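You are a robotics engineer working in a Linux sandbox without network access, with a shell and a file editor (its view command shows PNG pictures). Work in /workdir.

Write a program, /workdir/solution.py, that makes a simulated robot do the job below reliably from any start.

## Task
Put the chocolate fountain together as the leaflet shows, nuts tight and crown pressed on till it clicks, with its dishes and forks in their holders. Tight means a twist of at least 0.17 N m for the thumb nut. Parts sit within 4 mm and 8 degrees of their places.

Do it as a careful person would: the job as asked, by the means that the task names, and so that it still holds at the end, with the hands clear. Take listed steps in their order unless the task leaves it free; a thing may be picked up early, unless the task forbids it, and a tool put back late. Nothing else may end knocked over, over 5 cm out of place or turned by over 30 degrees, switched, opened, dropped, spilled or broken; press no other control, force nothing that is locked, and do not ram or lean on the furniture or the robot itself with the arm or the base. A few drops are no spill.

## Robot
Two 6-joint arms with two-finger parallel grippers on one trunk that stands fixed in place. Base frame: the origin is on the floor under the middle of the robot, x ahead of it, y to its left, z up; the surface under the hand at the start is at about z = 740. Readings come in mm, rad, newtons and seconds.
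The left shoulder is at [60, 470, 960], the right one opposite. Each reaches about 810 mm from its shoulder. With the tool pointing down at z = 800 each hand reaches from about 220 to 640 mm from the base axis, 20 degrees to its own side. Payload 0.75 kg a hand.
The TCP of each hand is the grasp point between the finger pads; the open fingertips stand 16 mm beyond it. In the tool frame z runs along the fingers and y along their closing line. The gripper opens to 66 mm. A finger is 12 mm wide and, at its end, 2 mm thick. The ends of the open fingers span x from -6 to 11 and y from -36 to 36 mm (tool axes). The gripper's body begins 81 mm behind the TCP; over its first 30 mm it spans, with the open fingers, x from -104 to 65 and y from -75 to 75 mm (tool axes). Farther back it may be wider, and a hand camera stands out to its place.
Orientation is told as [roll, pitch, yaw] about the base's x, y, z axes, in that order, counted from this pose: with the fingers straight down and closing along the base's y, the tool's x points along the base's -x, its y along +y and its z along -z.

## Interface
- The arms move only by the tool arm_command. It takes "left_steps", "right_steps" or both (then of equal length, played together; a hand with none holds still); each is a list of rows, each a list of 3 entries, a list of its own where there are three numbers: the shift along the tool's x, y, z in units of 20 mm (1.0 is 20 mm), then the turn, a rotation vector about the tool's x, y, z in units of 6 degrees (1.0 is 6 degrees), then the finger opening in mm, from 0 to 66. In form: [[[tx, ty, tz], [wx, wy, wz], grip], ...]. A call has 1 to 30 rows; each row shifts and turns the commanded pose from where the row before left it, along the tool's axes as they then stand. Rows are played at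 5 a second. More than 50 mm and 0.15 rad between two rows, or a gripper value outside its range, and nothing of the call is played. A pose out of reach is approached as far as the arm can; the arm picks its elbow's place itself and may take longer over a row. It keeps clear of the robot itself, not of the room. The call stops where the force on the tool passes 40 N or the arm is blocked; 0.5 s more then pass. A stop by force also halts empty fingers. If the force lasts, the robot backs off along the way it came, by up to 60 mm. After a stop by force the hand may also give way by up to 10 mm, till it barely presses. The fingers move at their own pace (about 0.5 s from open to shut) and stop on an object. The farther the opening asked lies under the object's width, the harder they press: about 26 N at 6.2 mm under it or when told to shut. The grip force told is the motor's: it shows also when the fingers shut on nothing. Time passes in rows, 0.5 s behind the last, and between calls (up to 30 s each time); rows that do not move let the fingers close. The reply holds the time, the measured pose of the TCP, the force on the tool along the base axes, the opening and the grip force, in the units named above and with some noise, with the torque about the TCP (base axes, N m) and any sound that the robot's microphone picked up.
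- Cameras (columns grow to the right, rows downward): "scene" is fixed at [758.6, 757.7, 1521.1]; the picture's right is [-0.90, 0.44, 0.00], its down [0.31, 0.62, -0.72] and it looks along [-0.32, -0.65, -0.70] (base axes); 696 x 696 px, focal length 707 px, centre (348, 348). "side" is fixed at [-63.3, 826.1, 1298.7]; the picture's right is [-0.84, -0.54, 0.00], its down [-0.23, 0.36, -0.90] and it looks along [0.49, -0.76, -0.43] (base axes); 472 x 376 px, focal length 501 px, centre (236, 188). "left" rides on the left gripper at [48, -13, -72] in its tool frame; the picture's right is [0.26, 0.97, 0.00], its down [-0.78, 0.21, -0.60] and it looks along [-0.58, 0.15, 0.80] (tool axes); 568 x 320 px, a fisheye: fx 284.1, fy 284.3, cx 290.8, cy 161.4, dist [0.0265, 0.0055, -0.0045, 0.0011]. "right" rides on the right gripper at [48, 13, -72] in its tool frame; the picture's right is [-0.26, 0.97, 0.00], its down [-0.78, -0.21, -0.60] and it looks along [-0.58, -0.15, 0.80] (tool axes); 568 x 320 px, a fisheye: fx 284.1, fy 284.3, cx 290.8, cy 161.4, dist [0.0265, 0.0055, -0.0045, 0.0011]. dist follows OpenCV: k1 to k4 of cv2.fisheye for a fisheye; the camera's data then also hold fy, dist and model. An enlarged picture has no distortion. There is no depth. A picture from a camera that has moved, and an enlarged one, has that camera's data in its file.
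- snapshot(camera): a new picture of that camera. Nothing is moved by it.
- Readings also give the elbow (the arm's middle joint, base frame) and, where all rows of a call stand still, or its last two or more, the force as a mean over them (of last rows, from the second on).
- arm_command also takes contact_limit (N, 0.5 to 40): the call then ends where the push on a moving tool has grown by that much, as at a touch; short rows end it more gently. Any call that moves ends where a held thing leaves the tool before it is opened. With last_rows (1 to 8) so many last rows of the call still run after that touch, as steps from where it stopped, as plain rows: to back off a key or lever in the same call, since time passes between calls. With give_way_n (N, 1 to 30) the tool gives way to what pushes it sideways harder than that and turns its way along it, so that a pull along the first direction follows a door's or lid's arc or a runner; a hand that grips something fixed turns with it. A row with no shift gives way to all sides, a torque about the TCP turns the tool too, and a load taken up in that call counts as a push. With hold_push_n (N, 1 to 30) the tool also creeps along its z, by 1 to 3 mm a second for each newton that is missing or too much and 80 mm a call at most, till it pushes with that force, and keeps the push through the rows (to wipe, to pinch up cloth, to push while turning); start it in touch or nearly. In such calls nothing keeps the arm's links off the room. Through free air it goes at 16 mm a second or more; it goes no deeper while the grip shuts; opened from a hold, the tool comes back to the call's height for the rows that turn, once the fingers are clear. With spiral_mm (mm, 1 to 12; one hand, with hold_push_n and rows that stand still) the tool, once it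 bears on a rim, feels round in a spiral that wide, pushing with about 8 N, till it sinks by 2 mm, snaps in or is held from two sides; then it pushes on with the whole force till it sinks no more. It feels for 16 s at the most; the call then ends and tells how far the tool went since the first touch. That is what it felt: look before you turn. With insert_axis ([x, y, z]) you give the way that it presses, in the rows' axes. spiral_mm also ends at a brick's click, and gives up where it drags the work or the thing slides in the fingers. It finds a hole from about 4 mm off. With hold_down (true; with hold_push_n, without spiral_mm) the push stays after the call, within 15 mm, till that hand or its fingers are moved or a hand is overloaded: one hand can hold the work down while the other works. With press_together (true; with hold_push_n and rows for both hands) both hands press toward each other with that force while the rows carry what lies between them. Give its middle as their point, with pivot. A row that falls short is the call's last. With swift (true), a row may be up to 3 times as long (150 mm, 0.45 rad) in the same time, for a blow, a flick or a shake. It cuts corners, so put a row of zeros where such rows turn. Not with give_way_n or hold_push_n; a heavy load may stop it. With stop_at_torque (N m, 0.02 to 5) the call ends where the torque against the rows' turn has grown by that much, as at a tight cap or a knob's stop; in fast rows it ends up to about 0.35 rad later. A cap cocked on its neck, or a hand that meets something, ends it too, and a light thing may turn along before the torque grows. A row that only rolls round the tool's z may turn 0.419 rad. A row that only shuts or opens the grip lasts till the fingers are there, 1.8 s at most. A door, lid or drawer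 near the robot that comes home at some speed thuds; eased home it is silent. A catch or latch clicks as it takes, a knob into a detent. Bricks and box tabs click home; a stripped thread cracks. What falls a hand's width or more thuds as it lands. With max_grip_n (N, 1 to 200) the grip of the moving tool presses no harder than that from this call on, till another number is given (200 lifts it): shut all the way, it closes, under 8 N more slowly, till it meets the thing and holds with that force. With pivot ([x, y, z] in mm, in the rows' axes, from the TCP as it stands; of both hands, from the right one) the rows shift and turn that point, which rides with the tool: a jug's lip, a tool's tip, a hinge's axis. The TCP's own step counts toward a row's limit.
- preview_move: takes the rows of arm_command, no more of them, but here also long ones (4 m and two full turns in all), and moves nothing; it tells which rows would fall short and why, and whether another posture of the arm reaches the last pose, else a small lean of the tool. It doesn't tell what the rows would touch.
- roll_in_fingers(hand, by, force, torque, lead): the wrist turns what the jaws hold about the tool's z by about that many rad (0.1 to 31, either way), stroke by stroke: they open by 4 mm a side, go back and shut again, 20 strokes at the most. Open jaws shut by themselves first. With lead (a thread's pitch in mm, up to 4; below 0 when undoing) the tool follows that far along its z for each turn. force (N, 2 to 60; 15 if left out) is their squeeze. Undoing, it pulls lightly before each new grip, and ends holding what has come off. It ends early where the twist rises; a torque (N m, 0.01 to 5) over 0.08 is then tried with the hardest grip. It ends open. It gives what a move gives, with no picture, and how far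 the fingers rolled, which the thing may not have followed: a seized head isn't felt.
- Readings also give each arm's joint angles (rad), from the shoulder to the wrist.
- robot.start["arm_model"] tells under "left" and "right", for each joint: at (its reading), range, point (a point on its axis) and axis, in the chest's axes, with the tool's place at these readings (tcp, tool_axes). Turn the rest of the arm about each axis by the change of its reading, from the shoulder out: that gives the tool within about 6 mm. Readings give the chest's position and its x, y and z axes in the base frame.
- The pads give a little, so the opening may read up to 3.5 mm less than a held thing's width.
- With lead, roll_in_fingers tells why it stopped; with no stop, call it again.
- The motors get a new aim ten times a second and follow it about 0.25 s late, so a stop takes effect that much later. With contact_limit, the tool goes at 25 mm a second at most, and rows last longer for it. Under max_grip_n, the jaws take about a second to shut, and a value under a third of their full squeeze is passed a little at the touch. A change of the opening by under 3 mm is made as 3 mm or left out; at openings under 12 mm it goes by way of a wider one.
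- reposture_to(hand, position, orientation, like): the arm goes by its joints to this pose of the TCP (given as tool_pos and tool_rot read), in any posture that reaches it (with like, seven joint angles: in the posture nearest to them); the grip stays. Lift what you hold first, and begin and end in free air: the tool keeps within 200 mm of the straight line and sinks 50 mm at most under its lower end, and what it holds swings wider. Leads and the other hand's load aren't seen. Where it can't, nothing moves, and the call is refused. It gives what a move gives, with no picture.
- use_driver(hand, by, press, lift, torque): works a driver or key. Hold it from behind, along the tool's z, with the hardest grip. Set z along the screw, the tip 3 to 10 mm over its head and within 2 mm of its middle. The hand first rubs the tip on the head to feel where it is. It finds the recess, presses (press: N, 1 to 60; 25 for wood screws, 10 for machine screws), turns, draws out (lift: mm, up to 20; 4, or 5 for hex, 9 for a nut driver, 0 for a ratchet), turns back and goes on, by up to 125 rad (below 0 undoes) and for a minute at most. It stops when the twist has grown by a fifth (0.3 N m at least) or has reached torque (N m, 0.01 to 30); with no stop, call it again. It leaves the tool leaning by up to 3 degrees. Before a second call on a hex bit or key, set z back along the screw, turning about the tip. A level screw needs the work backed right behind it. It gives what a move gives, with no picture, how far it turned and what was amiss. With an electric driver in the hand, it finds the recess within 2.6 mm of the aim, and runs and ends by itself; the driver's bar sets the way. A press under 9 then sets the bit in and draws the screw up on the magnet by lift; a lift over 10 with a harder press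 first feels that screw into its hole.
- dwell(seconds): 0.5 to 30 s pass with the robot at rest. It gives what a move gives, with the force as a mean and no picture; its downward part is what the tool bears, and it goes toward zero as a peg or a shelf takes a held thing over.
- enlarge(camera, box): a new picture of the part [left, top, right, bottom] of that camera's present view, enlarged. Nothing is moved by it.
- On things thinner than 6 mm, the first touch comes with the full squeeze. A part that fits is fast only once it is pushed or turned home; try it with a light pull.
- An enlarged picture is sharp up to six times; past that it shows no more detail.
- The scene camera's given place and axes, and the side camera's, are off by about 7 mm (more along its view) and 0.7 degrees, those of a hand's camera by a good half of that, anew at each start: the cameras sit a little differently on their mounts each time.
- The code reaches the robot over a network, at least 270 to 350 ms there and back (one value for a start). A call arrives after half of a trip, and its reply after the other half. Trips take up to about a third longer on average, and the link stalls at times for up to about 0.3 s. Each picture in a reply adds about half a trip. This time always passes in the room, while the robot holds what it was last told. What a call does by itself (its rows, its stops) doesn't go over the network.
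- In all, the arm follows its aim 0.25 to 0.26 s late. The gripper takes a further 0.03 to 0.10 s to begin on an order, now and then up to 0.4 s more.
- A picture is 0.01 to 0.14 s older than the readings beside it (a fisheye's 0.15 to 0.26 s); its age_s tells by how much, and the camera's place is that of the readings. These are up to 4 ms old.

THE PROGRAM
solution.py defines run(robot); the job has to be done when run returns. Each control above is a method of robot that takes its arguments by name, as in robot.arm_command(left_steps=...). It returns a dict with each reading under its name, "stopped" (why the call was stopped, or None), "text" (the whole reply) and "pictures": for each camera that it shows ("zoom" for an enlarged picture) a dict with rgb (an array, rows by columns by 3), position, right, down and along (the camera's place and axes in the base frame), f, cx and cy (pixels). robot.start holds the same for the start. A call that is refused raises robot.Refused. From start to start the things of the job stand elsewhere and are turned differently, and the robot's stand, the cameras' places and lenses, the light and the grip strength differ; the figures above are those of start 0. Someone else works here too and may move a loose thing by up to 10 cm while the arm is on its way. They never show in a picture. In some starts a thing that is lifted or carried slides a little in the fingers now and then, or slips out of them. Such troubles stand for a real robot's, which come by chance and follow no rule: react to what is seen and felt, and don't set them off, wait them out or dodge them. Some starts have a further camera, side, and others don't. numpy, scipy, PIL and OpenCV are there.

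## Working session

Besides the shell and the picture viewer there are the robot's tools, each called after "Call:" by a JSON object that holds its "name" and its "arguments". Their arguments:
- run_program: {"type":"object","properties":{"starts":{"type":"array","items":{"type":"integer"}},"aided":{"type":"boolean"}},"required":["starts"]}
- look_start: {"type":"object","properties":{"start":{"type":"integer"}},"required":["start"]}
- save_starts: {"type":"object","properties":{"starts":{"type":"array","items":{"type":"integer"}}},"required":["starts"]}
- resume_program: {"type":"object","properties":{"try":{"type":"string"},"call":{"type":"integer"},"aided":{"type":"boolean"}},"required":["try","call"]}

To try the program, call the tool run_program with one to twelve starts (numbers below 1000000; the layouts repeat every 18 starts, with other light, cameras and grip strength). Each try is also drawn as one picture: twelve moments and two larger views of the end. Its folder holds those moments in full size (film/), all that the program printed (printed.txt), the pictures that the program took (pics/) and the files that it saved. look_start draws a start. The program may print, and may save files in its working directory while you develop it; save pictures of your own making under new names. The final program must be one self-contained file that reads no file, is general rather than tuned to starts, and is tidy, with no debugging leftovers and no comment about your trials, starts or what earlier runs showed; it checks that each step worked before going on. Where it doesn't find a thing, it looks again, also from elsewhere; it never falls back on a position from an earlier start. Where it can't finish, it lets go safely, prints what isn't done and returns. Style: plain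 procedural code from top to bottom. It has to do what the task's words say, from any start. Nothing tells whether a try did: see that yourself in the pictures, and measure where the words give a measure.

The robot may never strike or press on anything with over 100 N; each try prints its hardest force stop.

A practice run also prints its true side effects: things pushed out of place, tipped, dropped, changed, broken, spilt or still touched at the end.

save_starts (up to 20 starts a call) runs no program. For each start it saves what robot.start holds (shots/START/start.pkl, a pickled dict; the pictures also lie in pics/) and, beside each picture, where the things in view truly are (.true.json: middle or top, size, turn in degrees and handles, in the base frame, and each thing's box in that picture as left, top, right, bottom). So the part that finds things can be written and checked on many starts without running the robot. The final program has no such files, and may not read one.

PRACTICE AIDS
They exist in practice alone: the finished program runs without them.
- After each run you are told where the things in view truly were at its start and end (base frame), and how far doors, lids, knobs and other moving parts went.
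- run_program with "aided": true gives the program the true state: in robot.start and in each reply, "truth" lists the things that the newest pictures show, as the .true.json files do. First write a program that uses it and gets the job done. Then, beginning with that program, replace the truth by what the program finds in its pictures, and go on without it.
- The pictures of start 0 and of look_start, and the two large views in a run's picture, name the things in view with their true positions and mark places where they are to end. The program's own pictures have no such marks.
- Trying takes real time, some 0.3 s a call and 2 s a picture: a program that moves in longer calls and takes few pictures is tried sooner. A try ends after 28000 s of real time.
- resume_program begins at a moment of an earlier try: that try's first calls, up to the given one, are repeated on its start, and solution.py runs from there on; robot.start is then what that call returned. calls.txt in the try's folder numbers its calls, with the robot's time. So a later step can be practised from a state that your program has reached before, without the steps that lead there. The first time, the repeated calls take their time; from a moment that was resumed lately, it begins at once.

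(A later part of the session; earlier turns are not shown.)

View /workdir/runs/002_start1/pics/000_scene.png

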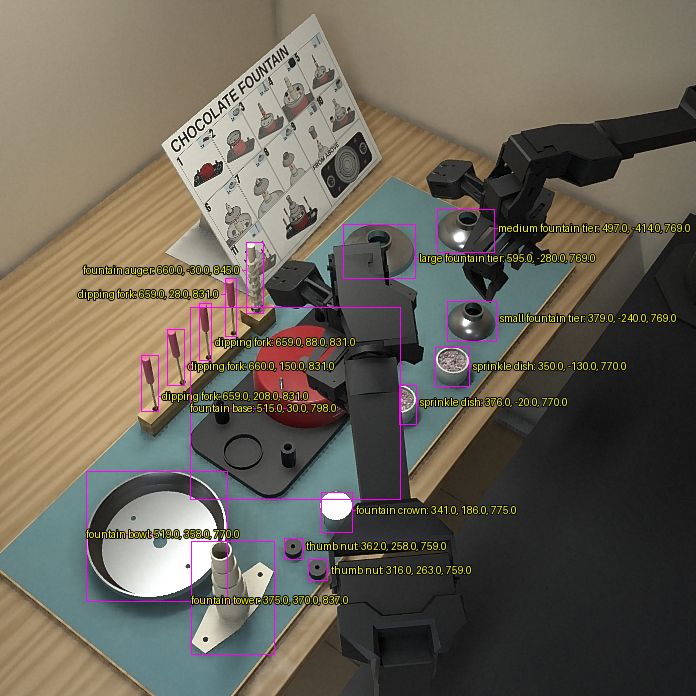

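```bash
cd /workdir; cat > survey.py <<'EOF'
import pickle, json, numpy as np
from PIL import Image
ims=[]
for s in range(18):
    d=pickle.load(open(f'shots/{s}/start.pkl','rb'))
    t=json.load(open(f'shots/{s}/pics/000_scene.true.json'))['things']
    print('start',s,list(d['pictures']), d['pictures']['scene']['position'], d['pictures']['scene']['f'], d['pictures']['scene']['rgb'].shape, d['pictures']['side']['position'], d['chest position'], d['chest axes'][0], d['left_tool_pos'], d['right_tool_pos'])
    allt={}
    for c in d['pictures']:
        for x in json.load(open(f'shots/{s}/pics/000_{c}.true.json'))['things']:
            allt[(x['name'],tuple(x['centre']))]=x
    for k in sorted(allt):
        x=allt[k]
        print('   ',x['name'],x['centre'],x['size'],x['yaw'],x['tilt'])
    ims.append(Image.fromarray(d['pictures']['scene']['rgb']).resize((520,520)))
for k in range(3):
    W=Image.new('RGB',(1560,1040))
    for i in range(6):
        W.paste(ims[k*6+i],((i%3)*520,(i//3)*520))
    W.save(f'pics/all{k}.png')
EOF
python3 survey.py
```

```text
start 0 ['scene', 'right', 'left', 'side'] [ 758.6  757.7 1521.1] 707.3 (696, 696, 3) [ -63.3  826.1 1298.7] [0.1, -0.1, 959.9] [1.0, 0.0, 0.0] [390.2, 303.3, 1048.4] [341.2, -93.6, 995.5]
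    dipping fork [658.0, 88.0, 831.0] [12.0, 12.0, 158.0] -90.0 2
    dipping fork [658.0, 208.0, 831.0] [12.0, 12.0, 158.0] -90.0 2
    dipping fork [659.0, 28.0, 831.0] [12.0, 12.0, 158.0] -90.0 2
    dipping fork [660.0, 150.0, 831.0] [12.0, 12.0, 158.0] -90.0 0
    fountain auger [660.0, -30.0, 845.0] [18.0, 18.0, 186.0] -90.0 0
    fountain base [515.0, 30.0, 798.0] [380.0, 176.0, 92.0] -90.0 0
    fountain bowl [549.0, 384.0, 770.0] [191.0, 191.0, 36.0] 89.0 0
    fountain crown [369.0, 241.0, 775.0] [43.0, 43.0, 46.0] -37.0 0
    fountain tower [319.0, 385.0, 837.0] [140.0, 52.0, 170.0] -104.0 0
    large fountain tier [581.0, -239.0, 769.0] [128.0, 128.0, 34.0] -93.0 0
    medium fountain tier [602.0, -394.0, 769.0] [104.0, 104.0, 34.0] -155.0 0
    small fountain tier [425.0, -227.0, 769.0] [80.0, 80.0, 34.0] 113.0 0
    sprinkle dish [306.0, -235.0, 770.0] [51.0, 51.0, 36.0] 94.0 0
    sprinkle dish [350.0, -40.0, 770.0] [51.0, 51.0, 36.0] -90.0 0
    thumb nut [292.0, 195.0, 753.0] [25.0, 25.0, 14.0] 79.0 45
    thumb nut [308.0, 245.0, 759.0] [25.0, 25.0, 14.0] -57.0 0
start 1 ['scene', 'right', 'left', 'side'] [ -57.1  705.1 1979.2] 956.1 (696, 696, 3) [-125.3 1149.4 1349.6] [-0.0, -0.0, 959.9] [1.0, 0.0004, 0.0] [303.5, 183.6, 1109.5] [277.0, -85.8, 1070.2]
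    dipping fork [659.0, 28.0, 831.0] [12.0, 12.0, 158.0] -90.0 2
    dipping fork [659.0, 88.0, 831.0] [12.0, 12.0, 158.0] -90.0 2
    dipping fork [659.0, 208.0, 831.0] [12.0, 12.0, 158.0] -90.0 2
    dipping fork [660.0, 150.0, 831.0] [12.0, 12.0, 158.0] -90.0 0
    fountain auger [660.0, -30.0, 845.0] [18.0, 18.0, 186.0] -90.0 0
    fountain base [515.0, 30.0, 798.0] [380.0, 176.0, 92.0] -90.0 0
    fountain bowl [519.0, 358.0, 770.0] [191.0, 191.0, 36.0] 175.0 0
    fountain crown [341.0, 186.0, 775.0] [43.0, 43.0, 46.0] -103.0 0
    fountain tower [375.0, 370.0, 837.0] [140.0, 52.0, 170.0] -90.0 0
    large fountain tier [595.0, -280.0, 769.0] [128.0, 128.0, 34.0] -90.0 0
    medium fountain tier [497.0, -414.0, 769.0] [104.0, 104.0, 34.0] 6.0 0
    small fountain tier [379.0, -240.0, 769.0] [80.0, 80.0, 34.0] -156.0 0
    sprinkle dish [350.0, -130.0, 770.0] [51.0, 51.0, 36.0] -90.0 0
    sprinkle dish [376.0, -20.0, 770.0] [51.0, 51.0, 36.0] -155.0 0
    thumb nut [316.0, 263.0, 759.0] [25.0, 25.0, 14.0] 61.0 0
    thumb nut [362.0, 258.0, 759.0] [25.0, 25.0, 14.0] -2.0 0
start 2 ['scene', 'right', 'left', 'side'] [ 908.7  520.9 1689.5] 657.5 (696, 696, 3) [-665.1 1308.4 1425.7] [0.0, -0.1, 959.9] [1.0, 0.0, 0.0] [363.7, 207.6, 1043.0] [338.0, -104.8, 1039.6]
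    dipping fork [659.0, 28.0, 831.0] [12.0, 12.0, 158.0] -90.0 2
    dipping fork [659.0, 88.0, 831.0] [12.0, 12.0, 158.0] -90.0 2
    dipping fork [659.0, 208.0, 831.0] [12.0, 12.0, 158.0] -90.0 2
    dipping fork [661.0, 153.0, 831.0] [12.0, 12.0, 158.0] -90.0 2
    fountain auger [660.0, -30.0, 845.0] [18.0, 18.0, 186.0] -90.0 0
    fountain base [515.0, 30.0, 798.0] [380.0, 176.0, 92.0] -90.0 0
    fountain bowl [595.0, 357.0, 770.0] [191.0, 191.0, 36.0] 102.0 0
    fountain crown [316.0, 68.0, 775.0] [43.0, 43.0, 46.0] -98.0 0
    fountain tower [357.0, 308.0, 837.0] [140.0, 52.0, 170.0] 103.0 0
    large fountain tier [595.0, -280.0, 769.0] [128.0, 128.0, 34.0] -90.0 0
    medium fountain tier [401.0, -383.0, 769.0] [104.0, 104.0, 34.0] 45.0 0
    small fountain tier [388.0, -219.0, 769.0] [80.0, 80.0, 34.0] 101.0 0
    sprinkle dish [364.0, -12.0, 770.0] [51.0, 51.0, 36.0] -175.0 0
    sprinkle dish [380.0, -100.0, 770.0] [51.0, 51.0, 36.0] 77.0 0
    thumb nut [442.0, 292.0, 759.0] [25.0, 25.0, 14.0] -80.0 0
    thumb nut [450.0, 363.0, 759.0] [25.0, 25.0, 14.0] 79.0 0
start 3 ['scene', 'right', 'left', 'side'] [ 869.3 -463.1 1688.4] 683.7 (696, 696, 3) [ -33.9  853.7 1258.8] [0.2, -0.1, 959.9] [1.0, 0.0, 0.0] [412.7, 295.0, 1037.3] [286.7, -46.0, 1076.5]
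    dipping fork [659.0, 28.0, 831.0] [12.0, 12.0, 158.0] -90.0 2
    dipping fork [659.0, 88.0, 831.0] [12.0, 12.0, 158.0] -90.0 2
    dipping fork [659.0, 208.0, 831.0] [12.0, 12.0, 158.0] -90.0 2
    dipping fork [660.0, 150.0, 831.0] [12.0, 12.0, 158.0] -90.0 0
    fountain auger [660.0, -30.0, 845.0] [18.0, 18.0, 186.0] -90.0 0
    fountain base [515.0, 30.0, 798.0] [380.0, 176.0, 92.0] -90.0 0
    fountain bowl [576.0, 366.0, 770.0] [191.0, 191.0, 36.0] -54.0 0
    fountain crown [315.0, 62.0, 775.0] [43.0, 43.0, 46.0] 47.0 0
    fountain tower [375.0, 370.0, 837.0] [140.0, 52.0, 170.0] -90.0 0
    large fountain tier [595.0, -280.0, 769.0] [128.0, 128.0, 34.0] -90.0 0
    medium fountain tier [439.0, -399.0, 769.0] [104.0, 104.0, 34.0] 95.0 0
    small fountain tier [333.0, -230.0, 769.0] [80.0, 80.0, 34.0] -116.0 0
    sprinkle dish [329.0, -20.0, 770.0] [51.0, 51.0, 36.0] 61.0 0
    sprinkle dish [438.0, -261.0, 770.0] [51.0, 51.0, 36.0] 157.0 0
    thumb nut [330.0, 251.0, 759.0] [25.0, 25.0, 14.0] -36.0 0
    thumb nut [395.0, 148.0, 759.0] [25.0, 25.0, 14.0] -136.0 0
start 4 ['scene', 'right', 'left', 'side'] [ 946.8  624.3 1620.1] 661.3 (696, 696, 3) [ -14.5  903.6 1314. ] [-0.1, 0.1, 959.9] [1.0, 0.0004, 0.0] [454.8, 324.0, 1021.7] [333.0, -119.5, 997.1]
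    dipping fork [658.0, 208.0, 831.0] [12.0, 12.0, 158.0] -90.0 2
    dipping fork [659.0, 28.0, 831.0] [12.0, 12.0, 158.0] -90.0 2
    dipping fork [659.0, 88.0, 831.0] [12.0, 12.0, 158.0] -90.0 2
    dipping fork [660.0, 150.0, 831.0] [12.0, 12.0, 158.0] -90.0 0
    fountain auger [660.0, -30.0, 845.0] [18.0, 18.0, 186.0] -90.0 0
    fountain base [515.0, 30.0, 798.0] [380.0, 176.0, 92.0] -90.0 0
    fountain bowl [605.0, 399.0, 770.0] [191.0, 191.0, 36.0] 40.0 0
    fountain crown [309.0, 154.0, 775.0] [43.0, 43.0, 46.0] -148.0 0
    fountain tower [402.0, 334.0, 837.0] [140.0, 52.0, 170.0] -84.0 0
    large fountain tier [595.0, -280.0, 769.0] [128.0, 128.0, 34.0] -90.0 0
    medium fountain tier [375.0, -382.0, 769.0] [104.0, 104.0, 34.0] 58.0 0
    small fountain tier [377.0, -232.0, 769.0] [80.0, 80.0, 34.0] -156.0 0
    sprinkle dish [338.0, 33.0, 770.0] [51.0, 51.0, 36.0] -7.0 0
    sprinkle dish [350.0, -40.0, 770.0] [51.0, 51.0, 36.0] -90.0 0
    thumb nut [315.0, 350.0, 759.0] [25.0, 25.0, 14.0] -24.0 0
    thumb nut [368.0, 118.0, 759.0] [25.0, 25.0, 14.0] 104.0 0
start 5 ['scene', 'right', 'left', 'side'] [ 824.3  545.  1579.7] 648.0 (696, 696, 3) [ 193.6 -380.5 1878.1] [-0.1, -0.1, 960.0] [1.0, 0.0004, 0.0] [265.9, 116.8, 1076.0] [333.8, -118.4, 996.4]
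    dipping fork [608.0, 38.0, 831.0] [12.0, 12.0, 158.0] -90.0 2
    dipping fork [608.0, 158.0, 831.0] [12.0, 12.0, 158.0] -90.0 2
    dipping fork [609.0, -22.0, 831.0] [12.0, 12.0, 158.0] -90.0 2
    dipping fork [610.0, 100.0, 831.0] [12.0, 12.0, 158.0] -90.0 0
    fountain auger [610.0, -80.0, 845.0] [18.0, 18.0, 186.0] -90.0 0
    fountain base [465.0, -20.0, 798.0] [380.0, 176.0, 92.0] -90.0 0
    fountain bowl [566.0, 303.0, 770.0] [191.0, 191.0, 36.0] -89.0 0
    fountain crown [266.0, 10.0, 775.0] [43.0, 43.0, 46.0] 19.0 0
    fountain tower [328.0, 311.0, 837.0] [140.0, 52.0, 170.0] 8.0 0
    large fountain tier [504.0, -302.0, 769.0] [128.0, 128.0, 34.0] 5.0 0
    medium fountain tier [321.0, -450.0, 769.0] [104.0, 104.0, 34.0] 166.0 0
    small fountain tier [327.0, -291.0, 769.0] [80.0, 80.0, 34.0] 105.0 0
    sprinkle dish [254.0, 81.0, 770.0] [51.0, 51.0, 36.0] 88.0 0
    sprinkle dish [300.0, -180.0, 770.0] [51.0, 51.0, 36.0] -90.0 0
    thumb nut [292.0, 199.0, 759.0] [25.0, 25.0, 14.0] 128.0 0
    thumb nut [331.0, 86.0, 759.0] [25.0, 25.0, 14.0] 21.0 0
start 6 ['scene', 'right', 'left', 'side'] [ 711.7  633.3 1706.2] 739.1 (696, 696, 3) [ -30.6  881.  1203.3] [0.1, -0.0, 960.0] [1.0, 0.0, 0.0] [342.2, 241.3, 1033.3] [284.2, -58.3, 1079.2]
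    dipping fork [659.0, 28.0, 831.0] [12.0, 12.0, 158.0] -90.0 2
    dipping fork [659.0, 88.0, 831.0] [12.0, 12.0, 158.0] -90.0 2
    dipping fork [659.0, 208.0, 831.0] [12.0, 12.0, 158.0] -90.0 2
    dipping fork [661.0, 153.0, 831.0] [12.0, 12.0, 158.0] -90.0 2
    fountain auger [660.0, -30.0, 845.0] [18.0, 18.0, 186.0] -90.0 0
    fountain base [515.0, 30.0, 798.0] [380.0, 176.0, 92.0] -90.0 0
    fountain bowl [617.0, 356.0, 770.0] [191.0, 191.0, 36.0] 12.0 0
    fountain crown [339.0, 207.0, 775.0] [43.0, 43.0, 46.0] -133.0 0
    fountain tower [422.0, 369.0, 837.0] [140.0, 52.0, 170.0] 116.0 0
    large fountain tier [595.0, -280.0, 769.0] [128.0, 128.0, 34.0] -90.0 0
    medium fountain tier [433.0, -364.0, 769.0] [104.0, 104.0, 34.0] -19.0 0
    small fountain tier [439.0, -231.0, 769.0] [80.0, 80.0, 34.0] 73.0 0
    sprinkle dish [368.0, -37.0, 770.0] [51.0, 51.0, 36.0] -18.0 0
    sprinkle dish [386.0, 121.0, 770.0] [51.0, 51.0, 36.0] 172.0 0
    thumb nut [290.0, 123.0, 753.0] [25.0, 25.0, 14.0] -14.0 39
    thumb nut [305.0, 385.0, 759.0] [25.0, 25.0, 14.0] 42.0 0
start 7 ['scene', 'right', 'left', 'side'] [ 851.7  592.5 1620.3] 671.7 (696, 696, 3) [ -24.8 1203.4 1372.8] [0.1, 0.0, 960.1] [1.0, 0.0, 0.0] [350.3, 229.0, 1039.2] [337.0, -107.9, 995.9]
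    dipping fork [658.0, 208.0, 831.0] [12.0, 12.0, 158.0] -90.0 2
    dipping fork [659.0, 28.0, 831.0] [12.0, 12.0, 158.0] -90.0 2
    dipping fork [659.0, 88.0, 831.0] [12.0, 12.0, 158.0] -90.0 2
    dipping fork [661.0, 153.0, 831.0] [12.0, 12.0, 158.0] -90.0 2
    fountain auger [660.0, -30.0, 845.0] [18.0, 18.0, 186.0] -90.0 0
    fountain base [515.0, 30.0, 798.0] [380.0, 176.0, 92.0] -90.0 0
    fountain bowl [586.0, 382.0, 770.0] [191.0, 191.0, 36.0] -63.0 0
    fountain crown [310.0, 222.0, 775.0] [43.0, 43.0, 46.0] -97.0 0
    fountain tower [380.0, 349.0, 837.0] [140.0, 52.0, 170.0] 101.0 0
    large fountain tier [582.0, -262.0, 769.0] [128.0, 128.0, 34.0] -84.0 0
    medium fountain tier [478.0, -446.0, 769.0] [104.0, 104.0, 34.0] 39.0 0
    small fountain tier [318.0, -312.0, 769.0] [80.0, 80.0, 34.0] -175.0 0
    sprinkle dish [315.0, -144.0, 770.0] [51.0, 51.0, 36.0] -135.0 0
    sprinkle dish [331.0, -25.0, 770.0] [51.0, 51.0, 36.0] 2.0 0
    thumb nut [302.0, 159.0, 759.0] [25.0, 25.0, 14.0] 123.0 0
    thumb nut [314.0, 338.0, 759.0] [25.0, 25.0, 14.0] -98.0 0
start 8 ['scene', 'right', 'left', 'side'] [ 502.1  781.2 1563.4] 719.6 (696, 696, 3) [-422.9 1390.7 1550.4] [-0.1, 0.1, 960.0] [1.0, 0.0004, 0.0] [314.8, 163.0, 1056.1] [286.5, -45.0, 1056.4]
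    dipping fork [658.0, 28.0, 831.0] [12.0, 12.0, 158.0] -90.0 2
    dipping fork [658.0, 88.0, 831.0] [12.0, 12.0, 158.0] -90.0 2
    dipping fork [658.0, 208.0, 831.0] [12.0, 12.0, 158.0] -90.0 2
    dipping fork [660.0, 153.0, 831.0] [12.0, 12.0, 158.0] -90.0 2
    fountain auger [660.0, -30.0, 845.0] [18.0, 18.0, 186.0] -90.0 0
    fountain base [515.0, 30.0, 798.0] [380.0, 176.0, 92.0] -90.0 0
    fountain bowl [597.0, 358.0, 770.0] [191.0, 191.0, 36.0] -69.0 0
    fountain crown [372.0, 191.0, 775.0] [43.0, 43.0, 46.0] 21.0 0
    fountain tower [395.0, 392.0, 837.0] [140.0, 52.0, 170.0] -99.0 0
    large fountain tier [617.0, -256.0, 769.0] [128.0, 128.0, 34.0] -90.0 0
    medium fountain tier [443.0, -448.0, 769.0] [104.0, 104.0, 34.0] -12.0 0
    small fountain tier [354.0, -165.0, 769.0] [80.0, 80.0, 34.0] -6.0 0
    sprinkle dish [310.0, -277.0, 770.0] [51.0, 51.0, 36.0] 118.0 0
    sprinkle dish [380.0, -48.0, 770.0] [51.0, 51.0, 36.0] 150.0 0
    thumb nut [284.0, 252.0, 753.0] [25.0, 25.0, 14.0] -86.0 90
    thumb nut [309.0, 318.0, 759.0] [25.0, 25.0, 14.0] -10.0 0
start 9 ['scene', 'right', 'left', 'side'] [  16.1  494.7 1710.3] 676.3 (696, 696, 3) [ 192.6 1191.6 1487.8] [-0.1, 0.1, 960.1] [1.0, 0.0004, 0.0] [303.3, 183.9, 1088.7] [319.9, -151.3, 1030.5]
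    dipping fork [658.0, -22.0, 831.0] [12.0, 12.0, 158.0] -90.0 2
    dipping fork [658.0, 38.0, 831.0] [12.0, 12.0, 158.0] -90.0 2
    dipping fork [658.0, 158.0, 831.0] [12.0, 12.0, 158.0] -90.0 2
    dipping fork [660.0, 103.0, 831.0] [12.0, 12.0, 158.0] -90.0 2
    fountain auger [660.0, -80.0, 845.0] [18.0, 18.0, 186.0] -90.0 0
    fountain base [515.0, -20.0, 798.0] [380.0, 176.0, 92.0] -90.0 0
    fountain bowl [611.0, 352.0, 770.0] [191.0, 191.0, 36.0] 69.0 0
    fountain crown [320.0, -1.0, 775.0] [43.0, 43.0, 46.0] -108.0 0
    fountain tower [378.0, 246.0, 837.0] [140.0, 52.0, 170.0] -27.0 0
    large fountain tier [572.0, -307.0, 769.0] [128.0, 128.0, 34.0] -95.0 0
    medium fountain tier [535.0, -490.0, 769.0] [104.0, 104.0, 34.0] -61.0 0
    small fountain tier [340.0, -289.0, 769.0] [80.0, 80.0, 34.0] -142.0 0
    sprinkle dish [333.0, -76.0, 770.0] [51.0, 51.0, 36.0] 77.0 0
    sprinkle dish [445.0, -354.0, 770.0] [51.0, 51.0, 36.0] -150.0 0
    thumb nut [287.0, 120.0, 752.0] [25.0, 25.0, 14.0] 88.0 90
    thumb nut [344.0, 358.0, 759.0] [25.0, 25.0, 14.0] -7.0 0
start 10 ['scene', 'right', 'left', 'side'] [ 740.7  706.6 1546.4] 728.1 (696, 696, 3) [   5.5  820.3 1275.7] [0.0, 0.1, 959.9] [1.0, 0.0, 0.0] [319.9, 152.2, 1043.6] [340.4, -96.6, 995.7]
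    dipping fork [659.0, 28.0, 831.0] [12.0, 12.0, 158.0] -90.0 2
    dipping fork [659.0, 88.0, 831.0] [12.0, 12.0, 158.0] -90.0 2
    dipping fork [659.0, 208.0, 831.0] [12.0, 12.0, 158.0] -90.0 2
    dipping fork [661.0, 153.0, 831.0] [12.0, 12.0, 158.0] -90.0 2
    fountain auger [660.0, -30.0, 845.0] [18.0, 18.0, 186.0] -90.0 0
    fountain base [515.0, 30.0, 798.0] [380.0, 176.0, 92.0] -90.0 0
    fountain bowl [580.0, 385.0, 770.0] [191.0, 191.0, 36.0] -179.0 0
    fountain crown [382.0, 223.0, 775.0] [43.0, 43.0, 46.0] -83.0 0
    fountain tower [386.0, 402.0, 837.0] [140.0, 52.0, 170.0] -117.0 0
    large fountain tier [595.0, -280.0, 769.0] [128.0, 128.0, 34.0] -90.0 0
    medium fountain tier [518.0, -429.0, 769.0] [104.0, 104.0, 34.0] -58.0 0
    small fountain tier [345.0, -275.0, 769.0] [80.0, 80.0, 34.0] -146.0 0
    sprinkle dish [334.0, -40.0, 770.0] [51.0, 51.0, 36.0] 18.0 0
    sprinkle dish [477.0, -271.0, 770.0] [51.0, 51.0, 36.0] -109.0 0
    thumb nut [291.0, 98.0, 753.0] [25.0, 25.0, 14.0] 80.0 40
    thumb nut [410.0, 283.0, 759.0] [25.0, 25.0, 14.0] 159.0 0
start 11 ['scene', 'right', 'left', 'side'] [ 835.5  658.8 1641.3] 697.2 (696, 696, 3) [   1.8  892.1 1292.1] [-0.0, 0.0, 960.1] [1.0, 0.0, 0.0] [263.7, 122.1, 1092.4] [337.0, -107.2, 996.7]
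    dipping fork [659.0, 28.0, 831.0] [12.0, 12.0, 158.0] -90.0 2
    dipping fork [659.0, 88.0, 831.0] [12.0, 12.0, 158.0] -90.0 2
    dipping fork [659.0, 208.0, 831.0] [12.0, 12.0, 158.0] -90.0 2
    dipping fork [660.0, 150.0, 831.0] [12.0, 12.0, 158.0] -90.0 0
    fountain auger [660.0, -30.0, 845.0] [18.0, 18.0, 186.0] -90.0 0
    fountain base [515.0, 30.0, 798.0] [380.0, 176.0, 92.0] -90.0 0
    fountain bowl [565.0, 392.0, 770.0] [191.0, 191.0, 36.0] -111.0 0
    fountain crown [302.0, -214.0, 775.0] [43.0, 43.0, 46.0] 168.0 0
    fountain tower [375.0, 370.0, 837.0] [140.0, 52.0, 170.0] -90.0 0
    large fountain tier [595.0, -280.0, 769.0] [128.0, 128.0, 34.0] -90.0 0
    medium fountain tier [526.0, -426.0, 769.0] [104.0, 104.0, 34.0] 97.0 0
    small fountain tier [425.0, -245.0, 769.0] [80.0, 80.0, 34.0] -90.0 0
    sprinkle dish [349.0, -76.0, 770.0] [51.0, 51.0, 36.0] -139.0 0
    sprinkle dish [370.0, -329.0, 770.0] [51.0, 51.0, 36.0] 0.0 0
    thumb nut [279.0, 160.0, 753.0] [25.0, 25.0, 14.0] -90.0 90
    thumb nut [399.0, 35.0, 759.0] [25.0, 25.0, 14.0] 18.0 0
start 12 ['scene', 'right', 'left', 'side'] [ 252.4  642.9 1699.2] 658.6 (696, 696, 3) [ 241.7 1267.9 1379. ] [-0.1, 0.2, 960.0] [1.0, 0.0, 0.0] [404.4, 252.6, 1033.2] [274.1, -94.3, 1077.4]
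    dipping fork [659.0, 28.0, 831.0] [12.0, 12.0, 158.0] -90.0 2
    dipping fork [659.0, 88.0, 831.0] [12.0, 12.0, 158.0] -90.0 2
    dipping fork [659.0, 208.0, 831.0] [12.0, 12.0, 158.0] -90.0 2
    dipping fork [661.0, 153.0, 831.0] [12.0, 12.0, 158.0] -90.0 2
    fountain auger [660.0, -30.0, 845.0] [18.0, 18.0, 186.0] -90.0 0
    fountain base [515.0, 30.0, 798.0] [380.0, 176.0, 92.0] -90.0 0
    fountain bowl [570.0, 408.0, 770.0] [191.0, 191.0, 36.0] -10.0 0
    fountain crown [328.0, -198.0, 775.0] [43.0, 43.0, 46.0] 112.0 0
    fountain tower [344.0, 346.0, 837.0] [140.0, 52.0, 170.0] -123.0 0
    large fountain tier [595.0, -280.0, 769.0] [128.0, 128.0, 34.0] -90.0 0
    medium fountain tier [476.0, -456.0, 769.0] [104.0, 104.0, 34.0] 66.0 0
    small fountain tier [444.0, -304.0, 769.0] [80.0, 80.0, 34.0] 159.0 0
    sprinkle dish [330.0, 58.0, 770.0] [51.0, 51.0, 36.0] -41.0 0
    sprinkle dish [352.0, -335.0, 770.0] [51.0, 51.0, 36.0] -7.0 0
    thumb nut [330.0, 191.0, 759.0] [25.0, 25.0, 14.0] -47.0 0
    thumb nut [389.0, -184.0, 759.0] [25.0, 25.0, 14.0] -6.0 0
start 13 ['scene', 'right', 'left', 'side'] [ 902.   742.6 1467.3] 667.8 (696, 696, 3) [ -62.1  843.4 1230.2] [0.1, 0.1, 960.0] [1.0, 0.0, 0.0] [420.5, 333.3, 1021.8] [350.3, -52.5, 1032.4]
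    dipping fork [659.0, 28.0, 831.0] [12.0, 12.0, 158.0] -90.0 2
    dipping fork [659.0, 88.0, 831.0] [12.0, 12.0, 158.0] -90.0 2
    dipping fork [659.0, 208.0, 831.0] [12.0, 12.0, 158.0] -90.0 2
    dipping fork [660.0, 150.0, 831.0] [12.0, 12.0, 158.0] -90.0 0
    fountain auger [660.0, -30.0, 845.0] [18.0, 18.0, 186.0] -90.0 0
    fountain base [515.0, 30.0, 798.0] [380.0, 176.0, 92.0] -90.0 0
    fountain bowl [541.0, 401.0, 770.0] [191.0, 191.0, 36.0] -169.0 0
    fountain crown [305.0, 21.0, 775.0] [43.0, 43.0, 46.0] -156.0 0
    fountain tower [375.0, 370.0, 837.0] [140.0, 52.0, 170.0] -90.0 0
    large fountain tier [579.0, -246.0, 769.0] [128.0, 128.0, 34.0] -177.0 0
    medium fountain tier [423.0, -418.0, 769.0] [104.0, 104.0, 34.0] -126.0 0
    small fountain tier [403.0, -239.0, 769.0] [80.0, 80.0, 34.0] 33.0 0
    sprinkle dish [368.0, 252.0, 770.0] [51.0, 51.0, 36.0] -14.0 0
    sprinkle dish [371.0, -70.0, 770.0] [51.0, 51.0, 36.0] -131.0 0
    thumb nut [280.0, -40.0, 752.0] [25.0, 25.0, 14.0] 92.0 90
    thumb nut [440.0, 262.0, 759.0] [25.0, 25.0, 14.0] 171.0 0
start 14 ['scene', 'right', 'left', 'side'] [ 945.7  816.3 1845.1] 935.5 (696, 696, 3) [ -14.6  -11.3 2222.8] [0.1, -0.1, 960.1] [1.0, 0.0004, 0.0] [326.3, 137.2, 997.1] [334.3, -117.1, 996.7]
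    dipping fork [658.0, 38.0, 831.0] [12.0, 12.0, 158.0] -90.0 2
    dipping fork [658.0, 158.0, 831.0] [12.0, 12.0, 158.0] -90.0 2
    dipping fork [659.0, -22.0, 831.0] [12.0, 12.0, 158.0] -90.0 2
    dipping fork [660.0, 103.0, 831.0] [12.0, 12.0, 158.0] -90.0 2
    fountain auger [660.0, -80.0, 845.0] [18.0, 18.0, 186.0] -90.0 0
    fountain base [515.0, -20.0, 798.0] [380.0, 176.0, 92.0] -90.0 0
    fountain bowl [549.0, 330.0, 770.0] [191.0, 191.0, 36.0] 102.0 0
    fountain crown [362.0, -148.0, 775.0] [43.0, 43.0, 46.0] 153.0 0
    fountain tower [379.0, 346.0, 837.0] [140.0, 52.0, 170.0] 91.0 0
    large fountain tier [610.0, -318.0, 769.0] [128.0, 128.0, 34.0] -178.0 0
    medium fountain tier [549.0, -484.0, 769.0] [104.0, 104.0, 34.0] -125.0 0
    small fountain tier [337.0, -357.0, 769.0] [80.0, 80.0, 34.0] -93.0 0
    sprinkle dish [325.0, -260.0, 770.0] [51.0, 51.0, 36.0] 141.0 0
    sprinkle dish [346.0, -69.0, 770.0] [51.0, 51.0, 36.0] -113.0 0
    thumb nut [373.0, 19.0, 759.0] [25.0, 25.0, 14.0] -141.0 0
    thumb nut [379.0, 205.0, 759.0] [25.0, 25.0, 14.0] -19.0 0
start 15 ['scene', 'right', 'left', 'side'] [ 876.9  835.6 1439.7] 756.0 (696, 696, 3) [  53.6  230.  2269.1] [-0.0, 0.1, 959.9] [1.0, 0.0004, 0.0] [425.9, 280.8, 1041.9] [280.4, -72.6, 1055.3]
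    dipping fork [658.0, 208.0, 831.0] [12.0, 12.0, 158.0] -90.0 2
    dipping fork [659.0, 28.0, 831.0] [12.0, 12.0, 158.0] -90.0 2
    dipping fork [659.0, 88.0, 831.0] [12.0, 12.0, 158.0] -90.0 2
    dipping fork [660.0, 153.0, 831.0] [12.0, 12.0, 158.0] -90.0 2
    fountain auger [660.0, -30.0, 845.0] [18.0, 18.0, 186.0] -90.0 0
    fountain base [515.0, 30.0, 798.0] [380.0, 176.0, 92.0] -90.0 0
    fountain bowl [575.0, 388.0, 770.0] [191.0, 191.0, 36.0] 35.0 0
    fountain crown [338.0, -246.0, 775.0] [43.0, 43.0, 46.0] 130.0 0
    fountain tower [351.0, 326.0, 837.0] [140.0, 52.0, 170.0] -80.0 0
    large fountain tier [616.0, -306.0, 769.0] [128.0, 128.0, 34.0] 2.0 0
    medium fountain tier [465.0, -380.0, 769.0] [104.0, 104.0, 34.0] -90.0 0
    small fountain tier [330.0, -341.0, 769.0] [80.0, 80.0, 34.0] -161.0 0
    sprinkle dish [371.0, -40.0, 770.0] [51.0, 51.0, 36.0] 150.0 0
    sprinkle dish [465.0, -217.0, 770.0] [51.0, 51.0, 36.0] 8.0 0
    thumb nut [284.0, 22.0, 752.0] [25.0, 25.0, 14.0] 88.0 90
    thumb nut [397.0, 176.0, 759.0] [25.0, 25.0, 14.0] -49.0 0
start 16 ['scene', 'right', 'left', 'side'] [ 776.8  592.6 1652.9] 642.7 (696, 696, 3) [ 205.2 -178.5 1946.3] [0.1, 0.1, 959.8] [1.0, 0.0, 0.0] [357.9, 216.6, 1033.5] [327.7, -133.3, 1040.1]
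    dipping fork [659.0, -22.0, 831.0] [12.0, 12.0, 158.0] -90.0 2
    dipping fork [659.0, 38.0, 831.0] [12.0, 12.0, 158.0] -90.0 2
    dipping fork [659.0, 158.0, 831.0] [12.0, 12.0, 158.0] -90.0 2
    dipping fork [661.0, 103.0, 831.0] [12.0, 12.0, 158.0] -90.0 2
    fountain auger [660.0, -80.0, 845.0] [18.0, 18.0, 186.0] -90.0 0
    fountain base [515.0, -20.0, 798.0] [380.0, 176.0, 92.0] -90.0 0
    fountain bowl [577.0, 333.0, 770.0] [191.0, 191.0, 36.0] 34.0 0
    fountain crown [318.0, 2.0, 775.0] [43.0, 43.0, 46.0] -169.0 0
    fountain tower [318.0, 342.0, 837.0] [140.0, 52.0, 170.0] -81.0 0
    large fountain tier [595.0, -330.0, 769.0] [128.0, 128.0, 34.0] -90.0 0
    medium fountain tier [438.0, -507.0, 769.0] [104.0, 104.0, 34.0] 129.0 0
    small fountain tier [425.0, -295.0, 769.0] [80.0, 80.0, 34.0] -90.0 0
    sprinkle dish [313.0, -72.0, 770.0] [51.0, 51.0, 36.0] -4.0 0
    sprinkle dish [372.0, -191.0, 770.0] [51.0, 51.0, 36.0] -157.0 0
    thumb nut [356.0, 189.0, 759.0] [25.0, 25.0, 14.0] 83.0 0
    thumb nut [365.0, 136.0, 759.0] [25.0, 25.0, 14.0] 23.0 0
start 17 ['scene', 'right', 'left', 'side'] [ 859.5 -478.  1715.6] 627.5 (696, 696, 3) [   5.4  -69.2 2228.5] [0.0, -0.0, 960.1] [1.0, 0.0004, 0.0] [463.5, 375.3, 1030.4] [350.9, -44.9, 995.0]
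    dipping fork [659.0, 28.0, 831.0] [12.0, 12.0, 158.0] -90.0 2
    dipping fork [659.0, 88.0, 831.0] [12.0, 12.0, 158.0] -90.0 2
    dipping fork [659.0, 208.0, 831.0] [12.0, 12.0, 158.0] -90.0 2
    dipping fork [660.0, 150.0, 831.0] [12.0, 12.0, 158.0] -90.0 0
    fountain auger [660.0, -30.0, 845.0] [18.0, 18.0, 186.0] -90.0 0
    fountain base [515.0, 30.0, 798.0] [380.0, 176.0, 92.0] -90.0 0
    fountain bowl [554.0, 344.0, 770.0] [191.0, 191.0, 36.0] -180.0 0
    fountain crown [380.0, 246.0, 775.0] [43.0, 43.0, 46.0] -1.0 0
    fountain tower [375.0, 370.0, 837.0] [140.0, 52.0, 170.0] -90.0 0
    large fountain tier [595.0, -280.0, 769.0] [128.0, 128.0, 34.0] -90.0 0
    medium fountain tier [478.0, -431.0, 769.0] [104.0, 104.0, 34.0] 57.0 0
    small fountain tier [330.0, -337.0, 769.0] [80.0, 80.0, 34.0] -113.0 0
    sprinkle dish [313.0, -54.0, 770.0] [51.0, 51.0, 36.0] 154.0 0
    sprinkle dish [354.0, 153.0, 770.0] [51.0, 51.0, 36.0] 176.0 0
    thumb nut [305.0, 419.0, 759.0] [25.0, 25.0, 14.0] -36.0 0
    thumb nut [357.0, -190.0, 759.0] [25.0, 25.0, 14.0] -9.0 0
```

View /workdir/pics/all0.png

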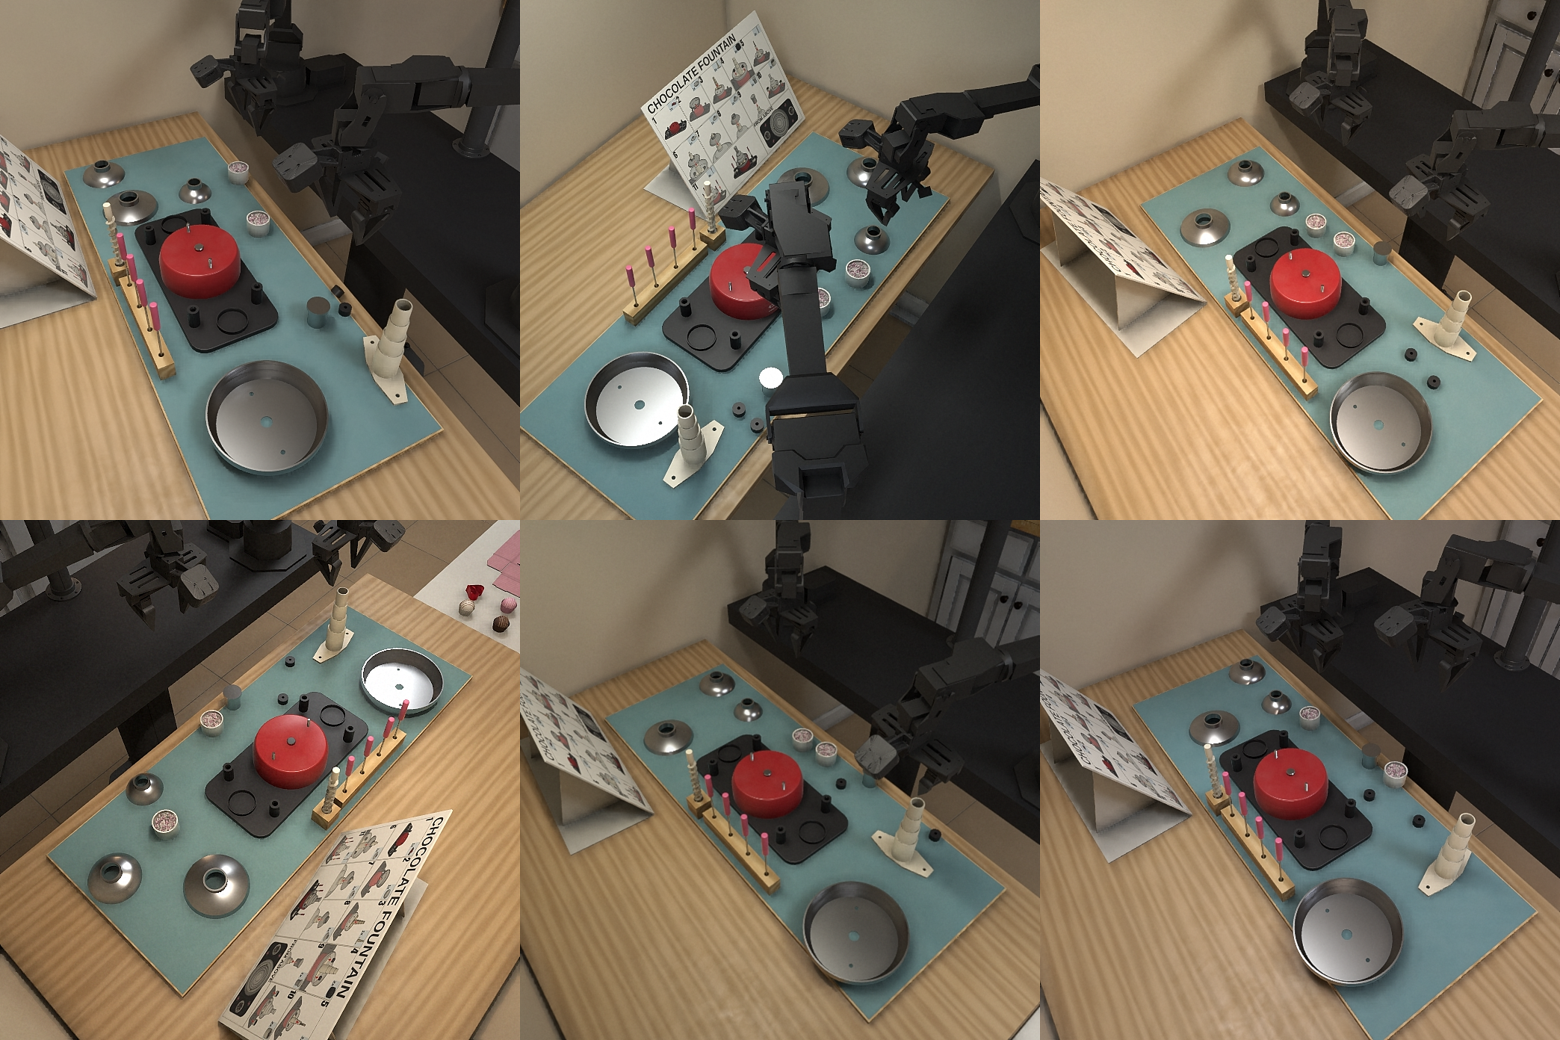

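View /workdir/pics/all1.png

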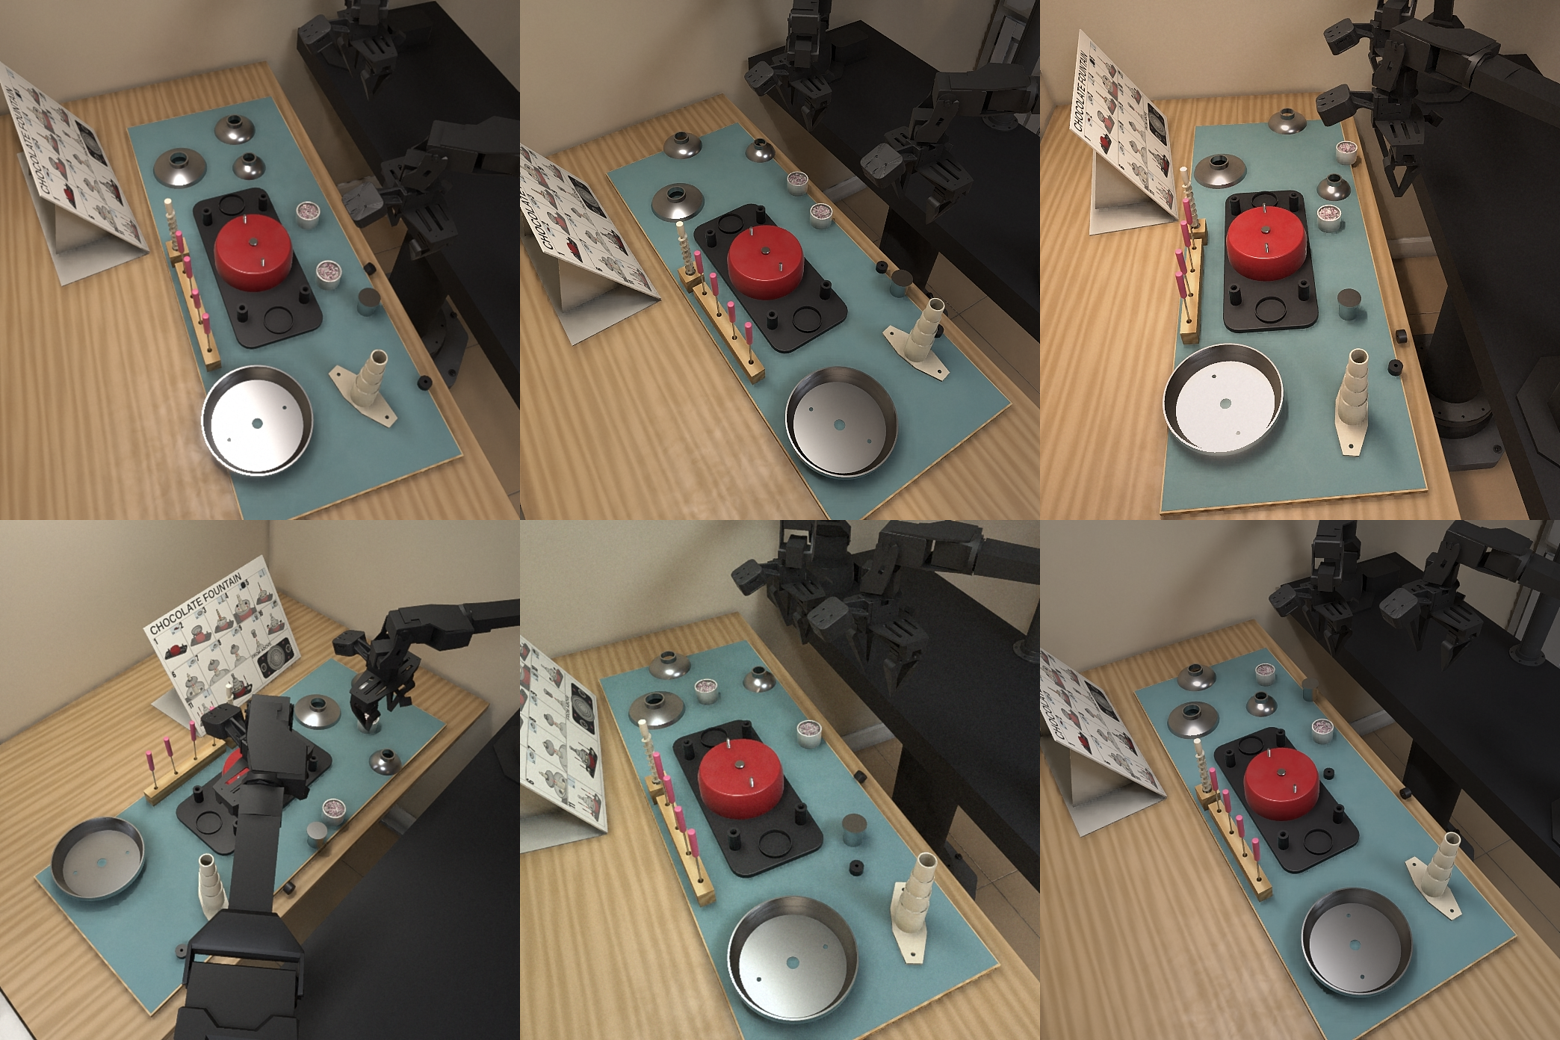

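View /workdir/pics/all2.png

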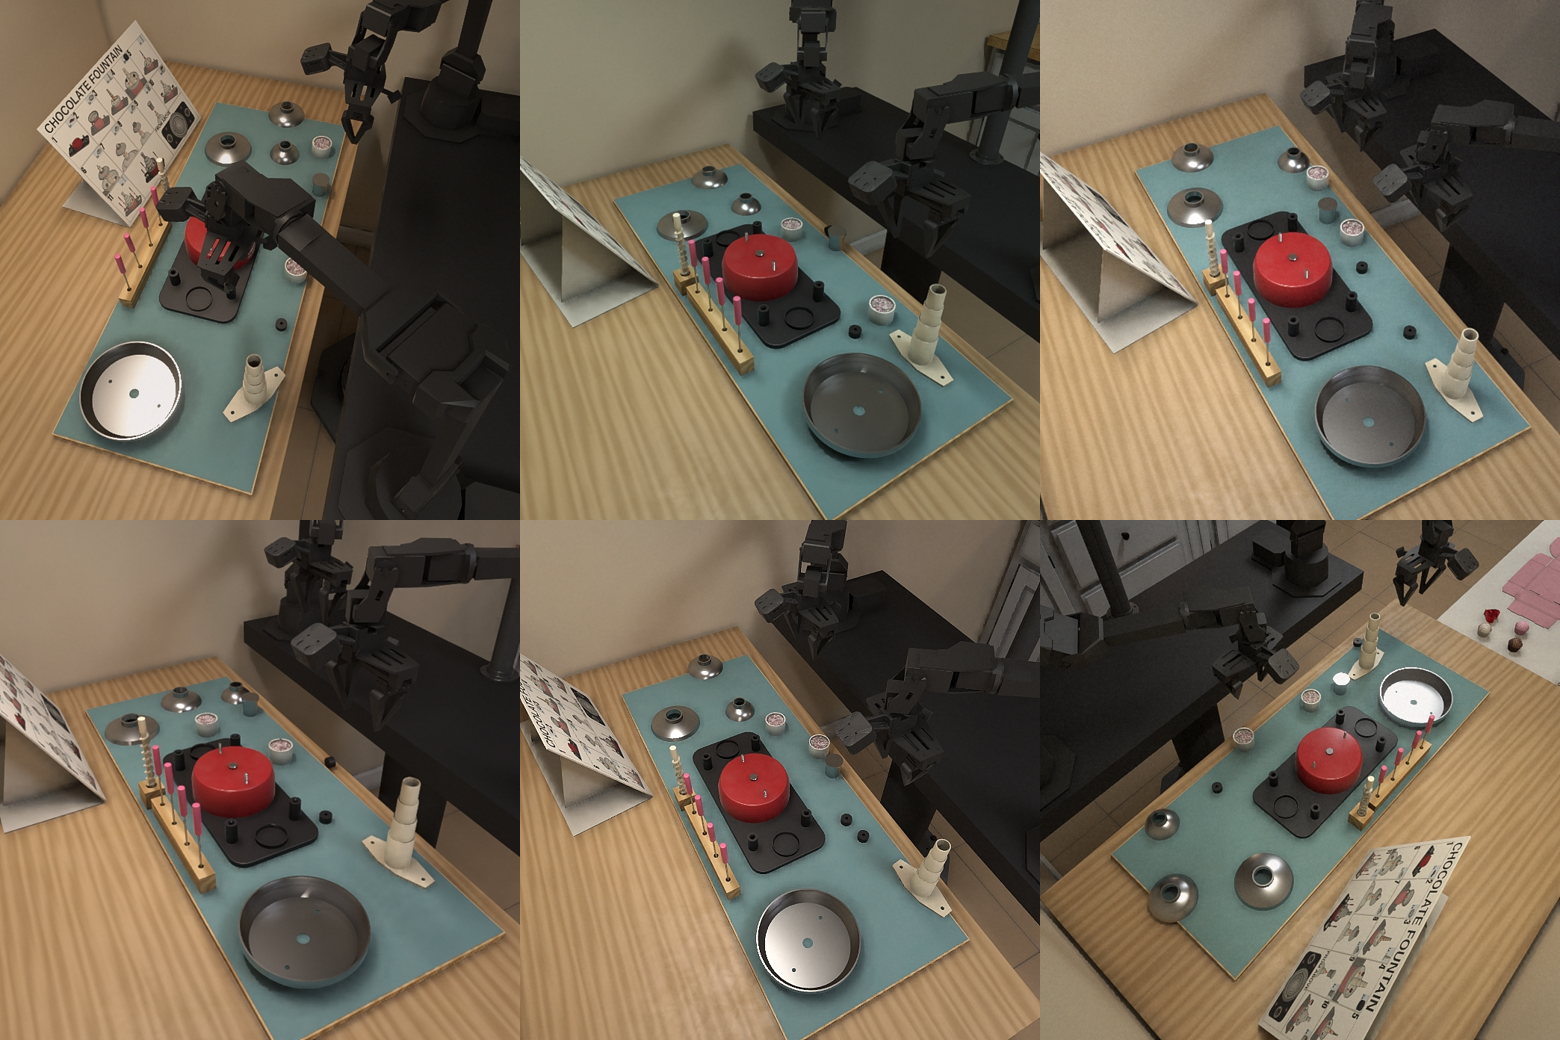

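```bash
cd /workdir; cat > solution.py <<'EOF'
import numpy as np, pickle
from PIL import Image
def run(robot):
    print([k for k in dir(robot) if not k.startswith('_')])
    print(robot.start.keys())
    r=robot.enlarge(camera='scene', box=[150,0,390,290])
    print(r['text']); print({k:(v if k!='rgb' else v.shape) for k,v in r['pictures']['zoom'].items()})
    for b in ([155,100,275,220],[220,30,340,150],[170,170,290,290],[260,100,380,220],[80,460,290,670],[180,500,360,660],[130,230,290,440],[180,380,340,500]):
        r=robot.enlarge(camera='scene', box=b)
        print({k:(v if k!='rgb' else v.shape) for k,v in r['pictures']['zoom'].items()}, r.get('time_s'))
    r=robot.enlarge(camera='right', box=[200,100,400,300])
    print({k:(v if k!='rgb' else v.shape) for k,v in r['pictures']['zoom'].items()}, r.get('time_s'))
    r=robot.snapshot(camera='right')
    print(r['text'], r.keys())
    r=robot.arm_command(right_steps=[[[0,0,-1],[0,0,0],66]]*3)
    print(r['text'], r.keys(), r['pictures'].keys())
    print(r.get('truth'))
EOF
```

```text
(no output)
```

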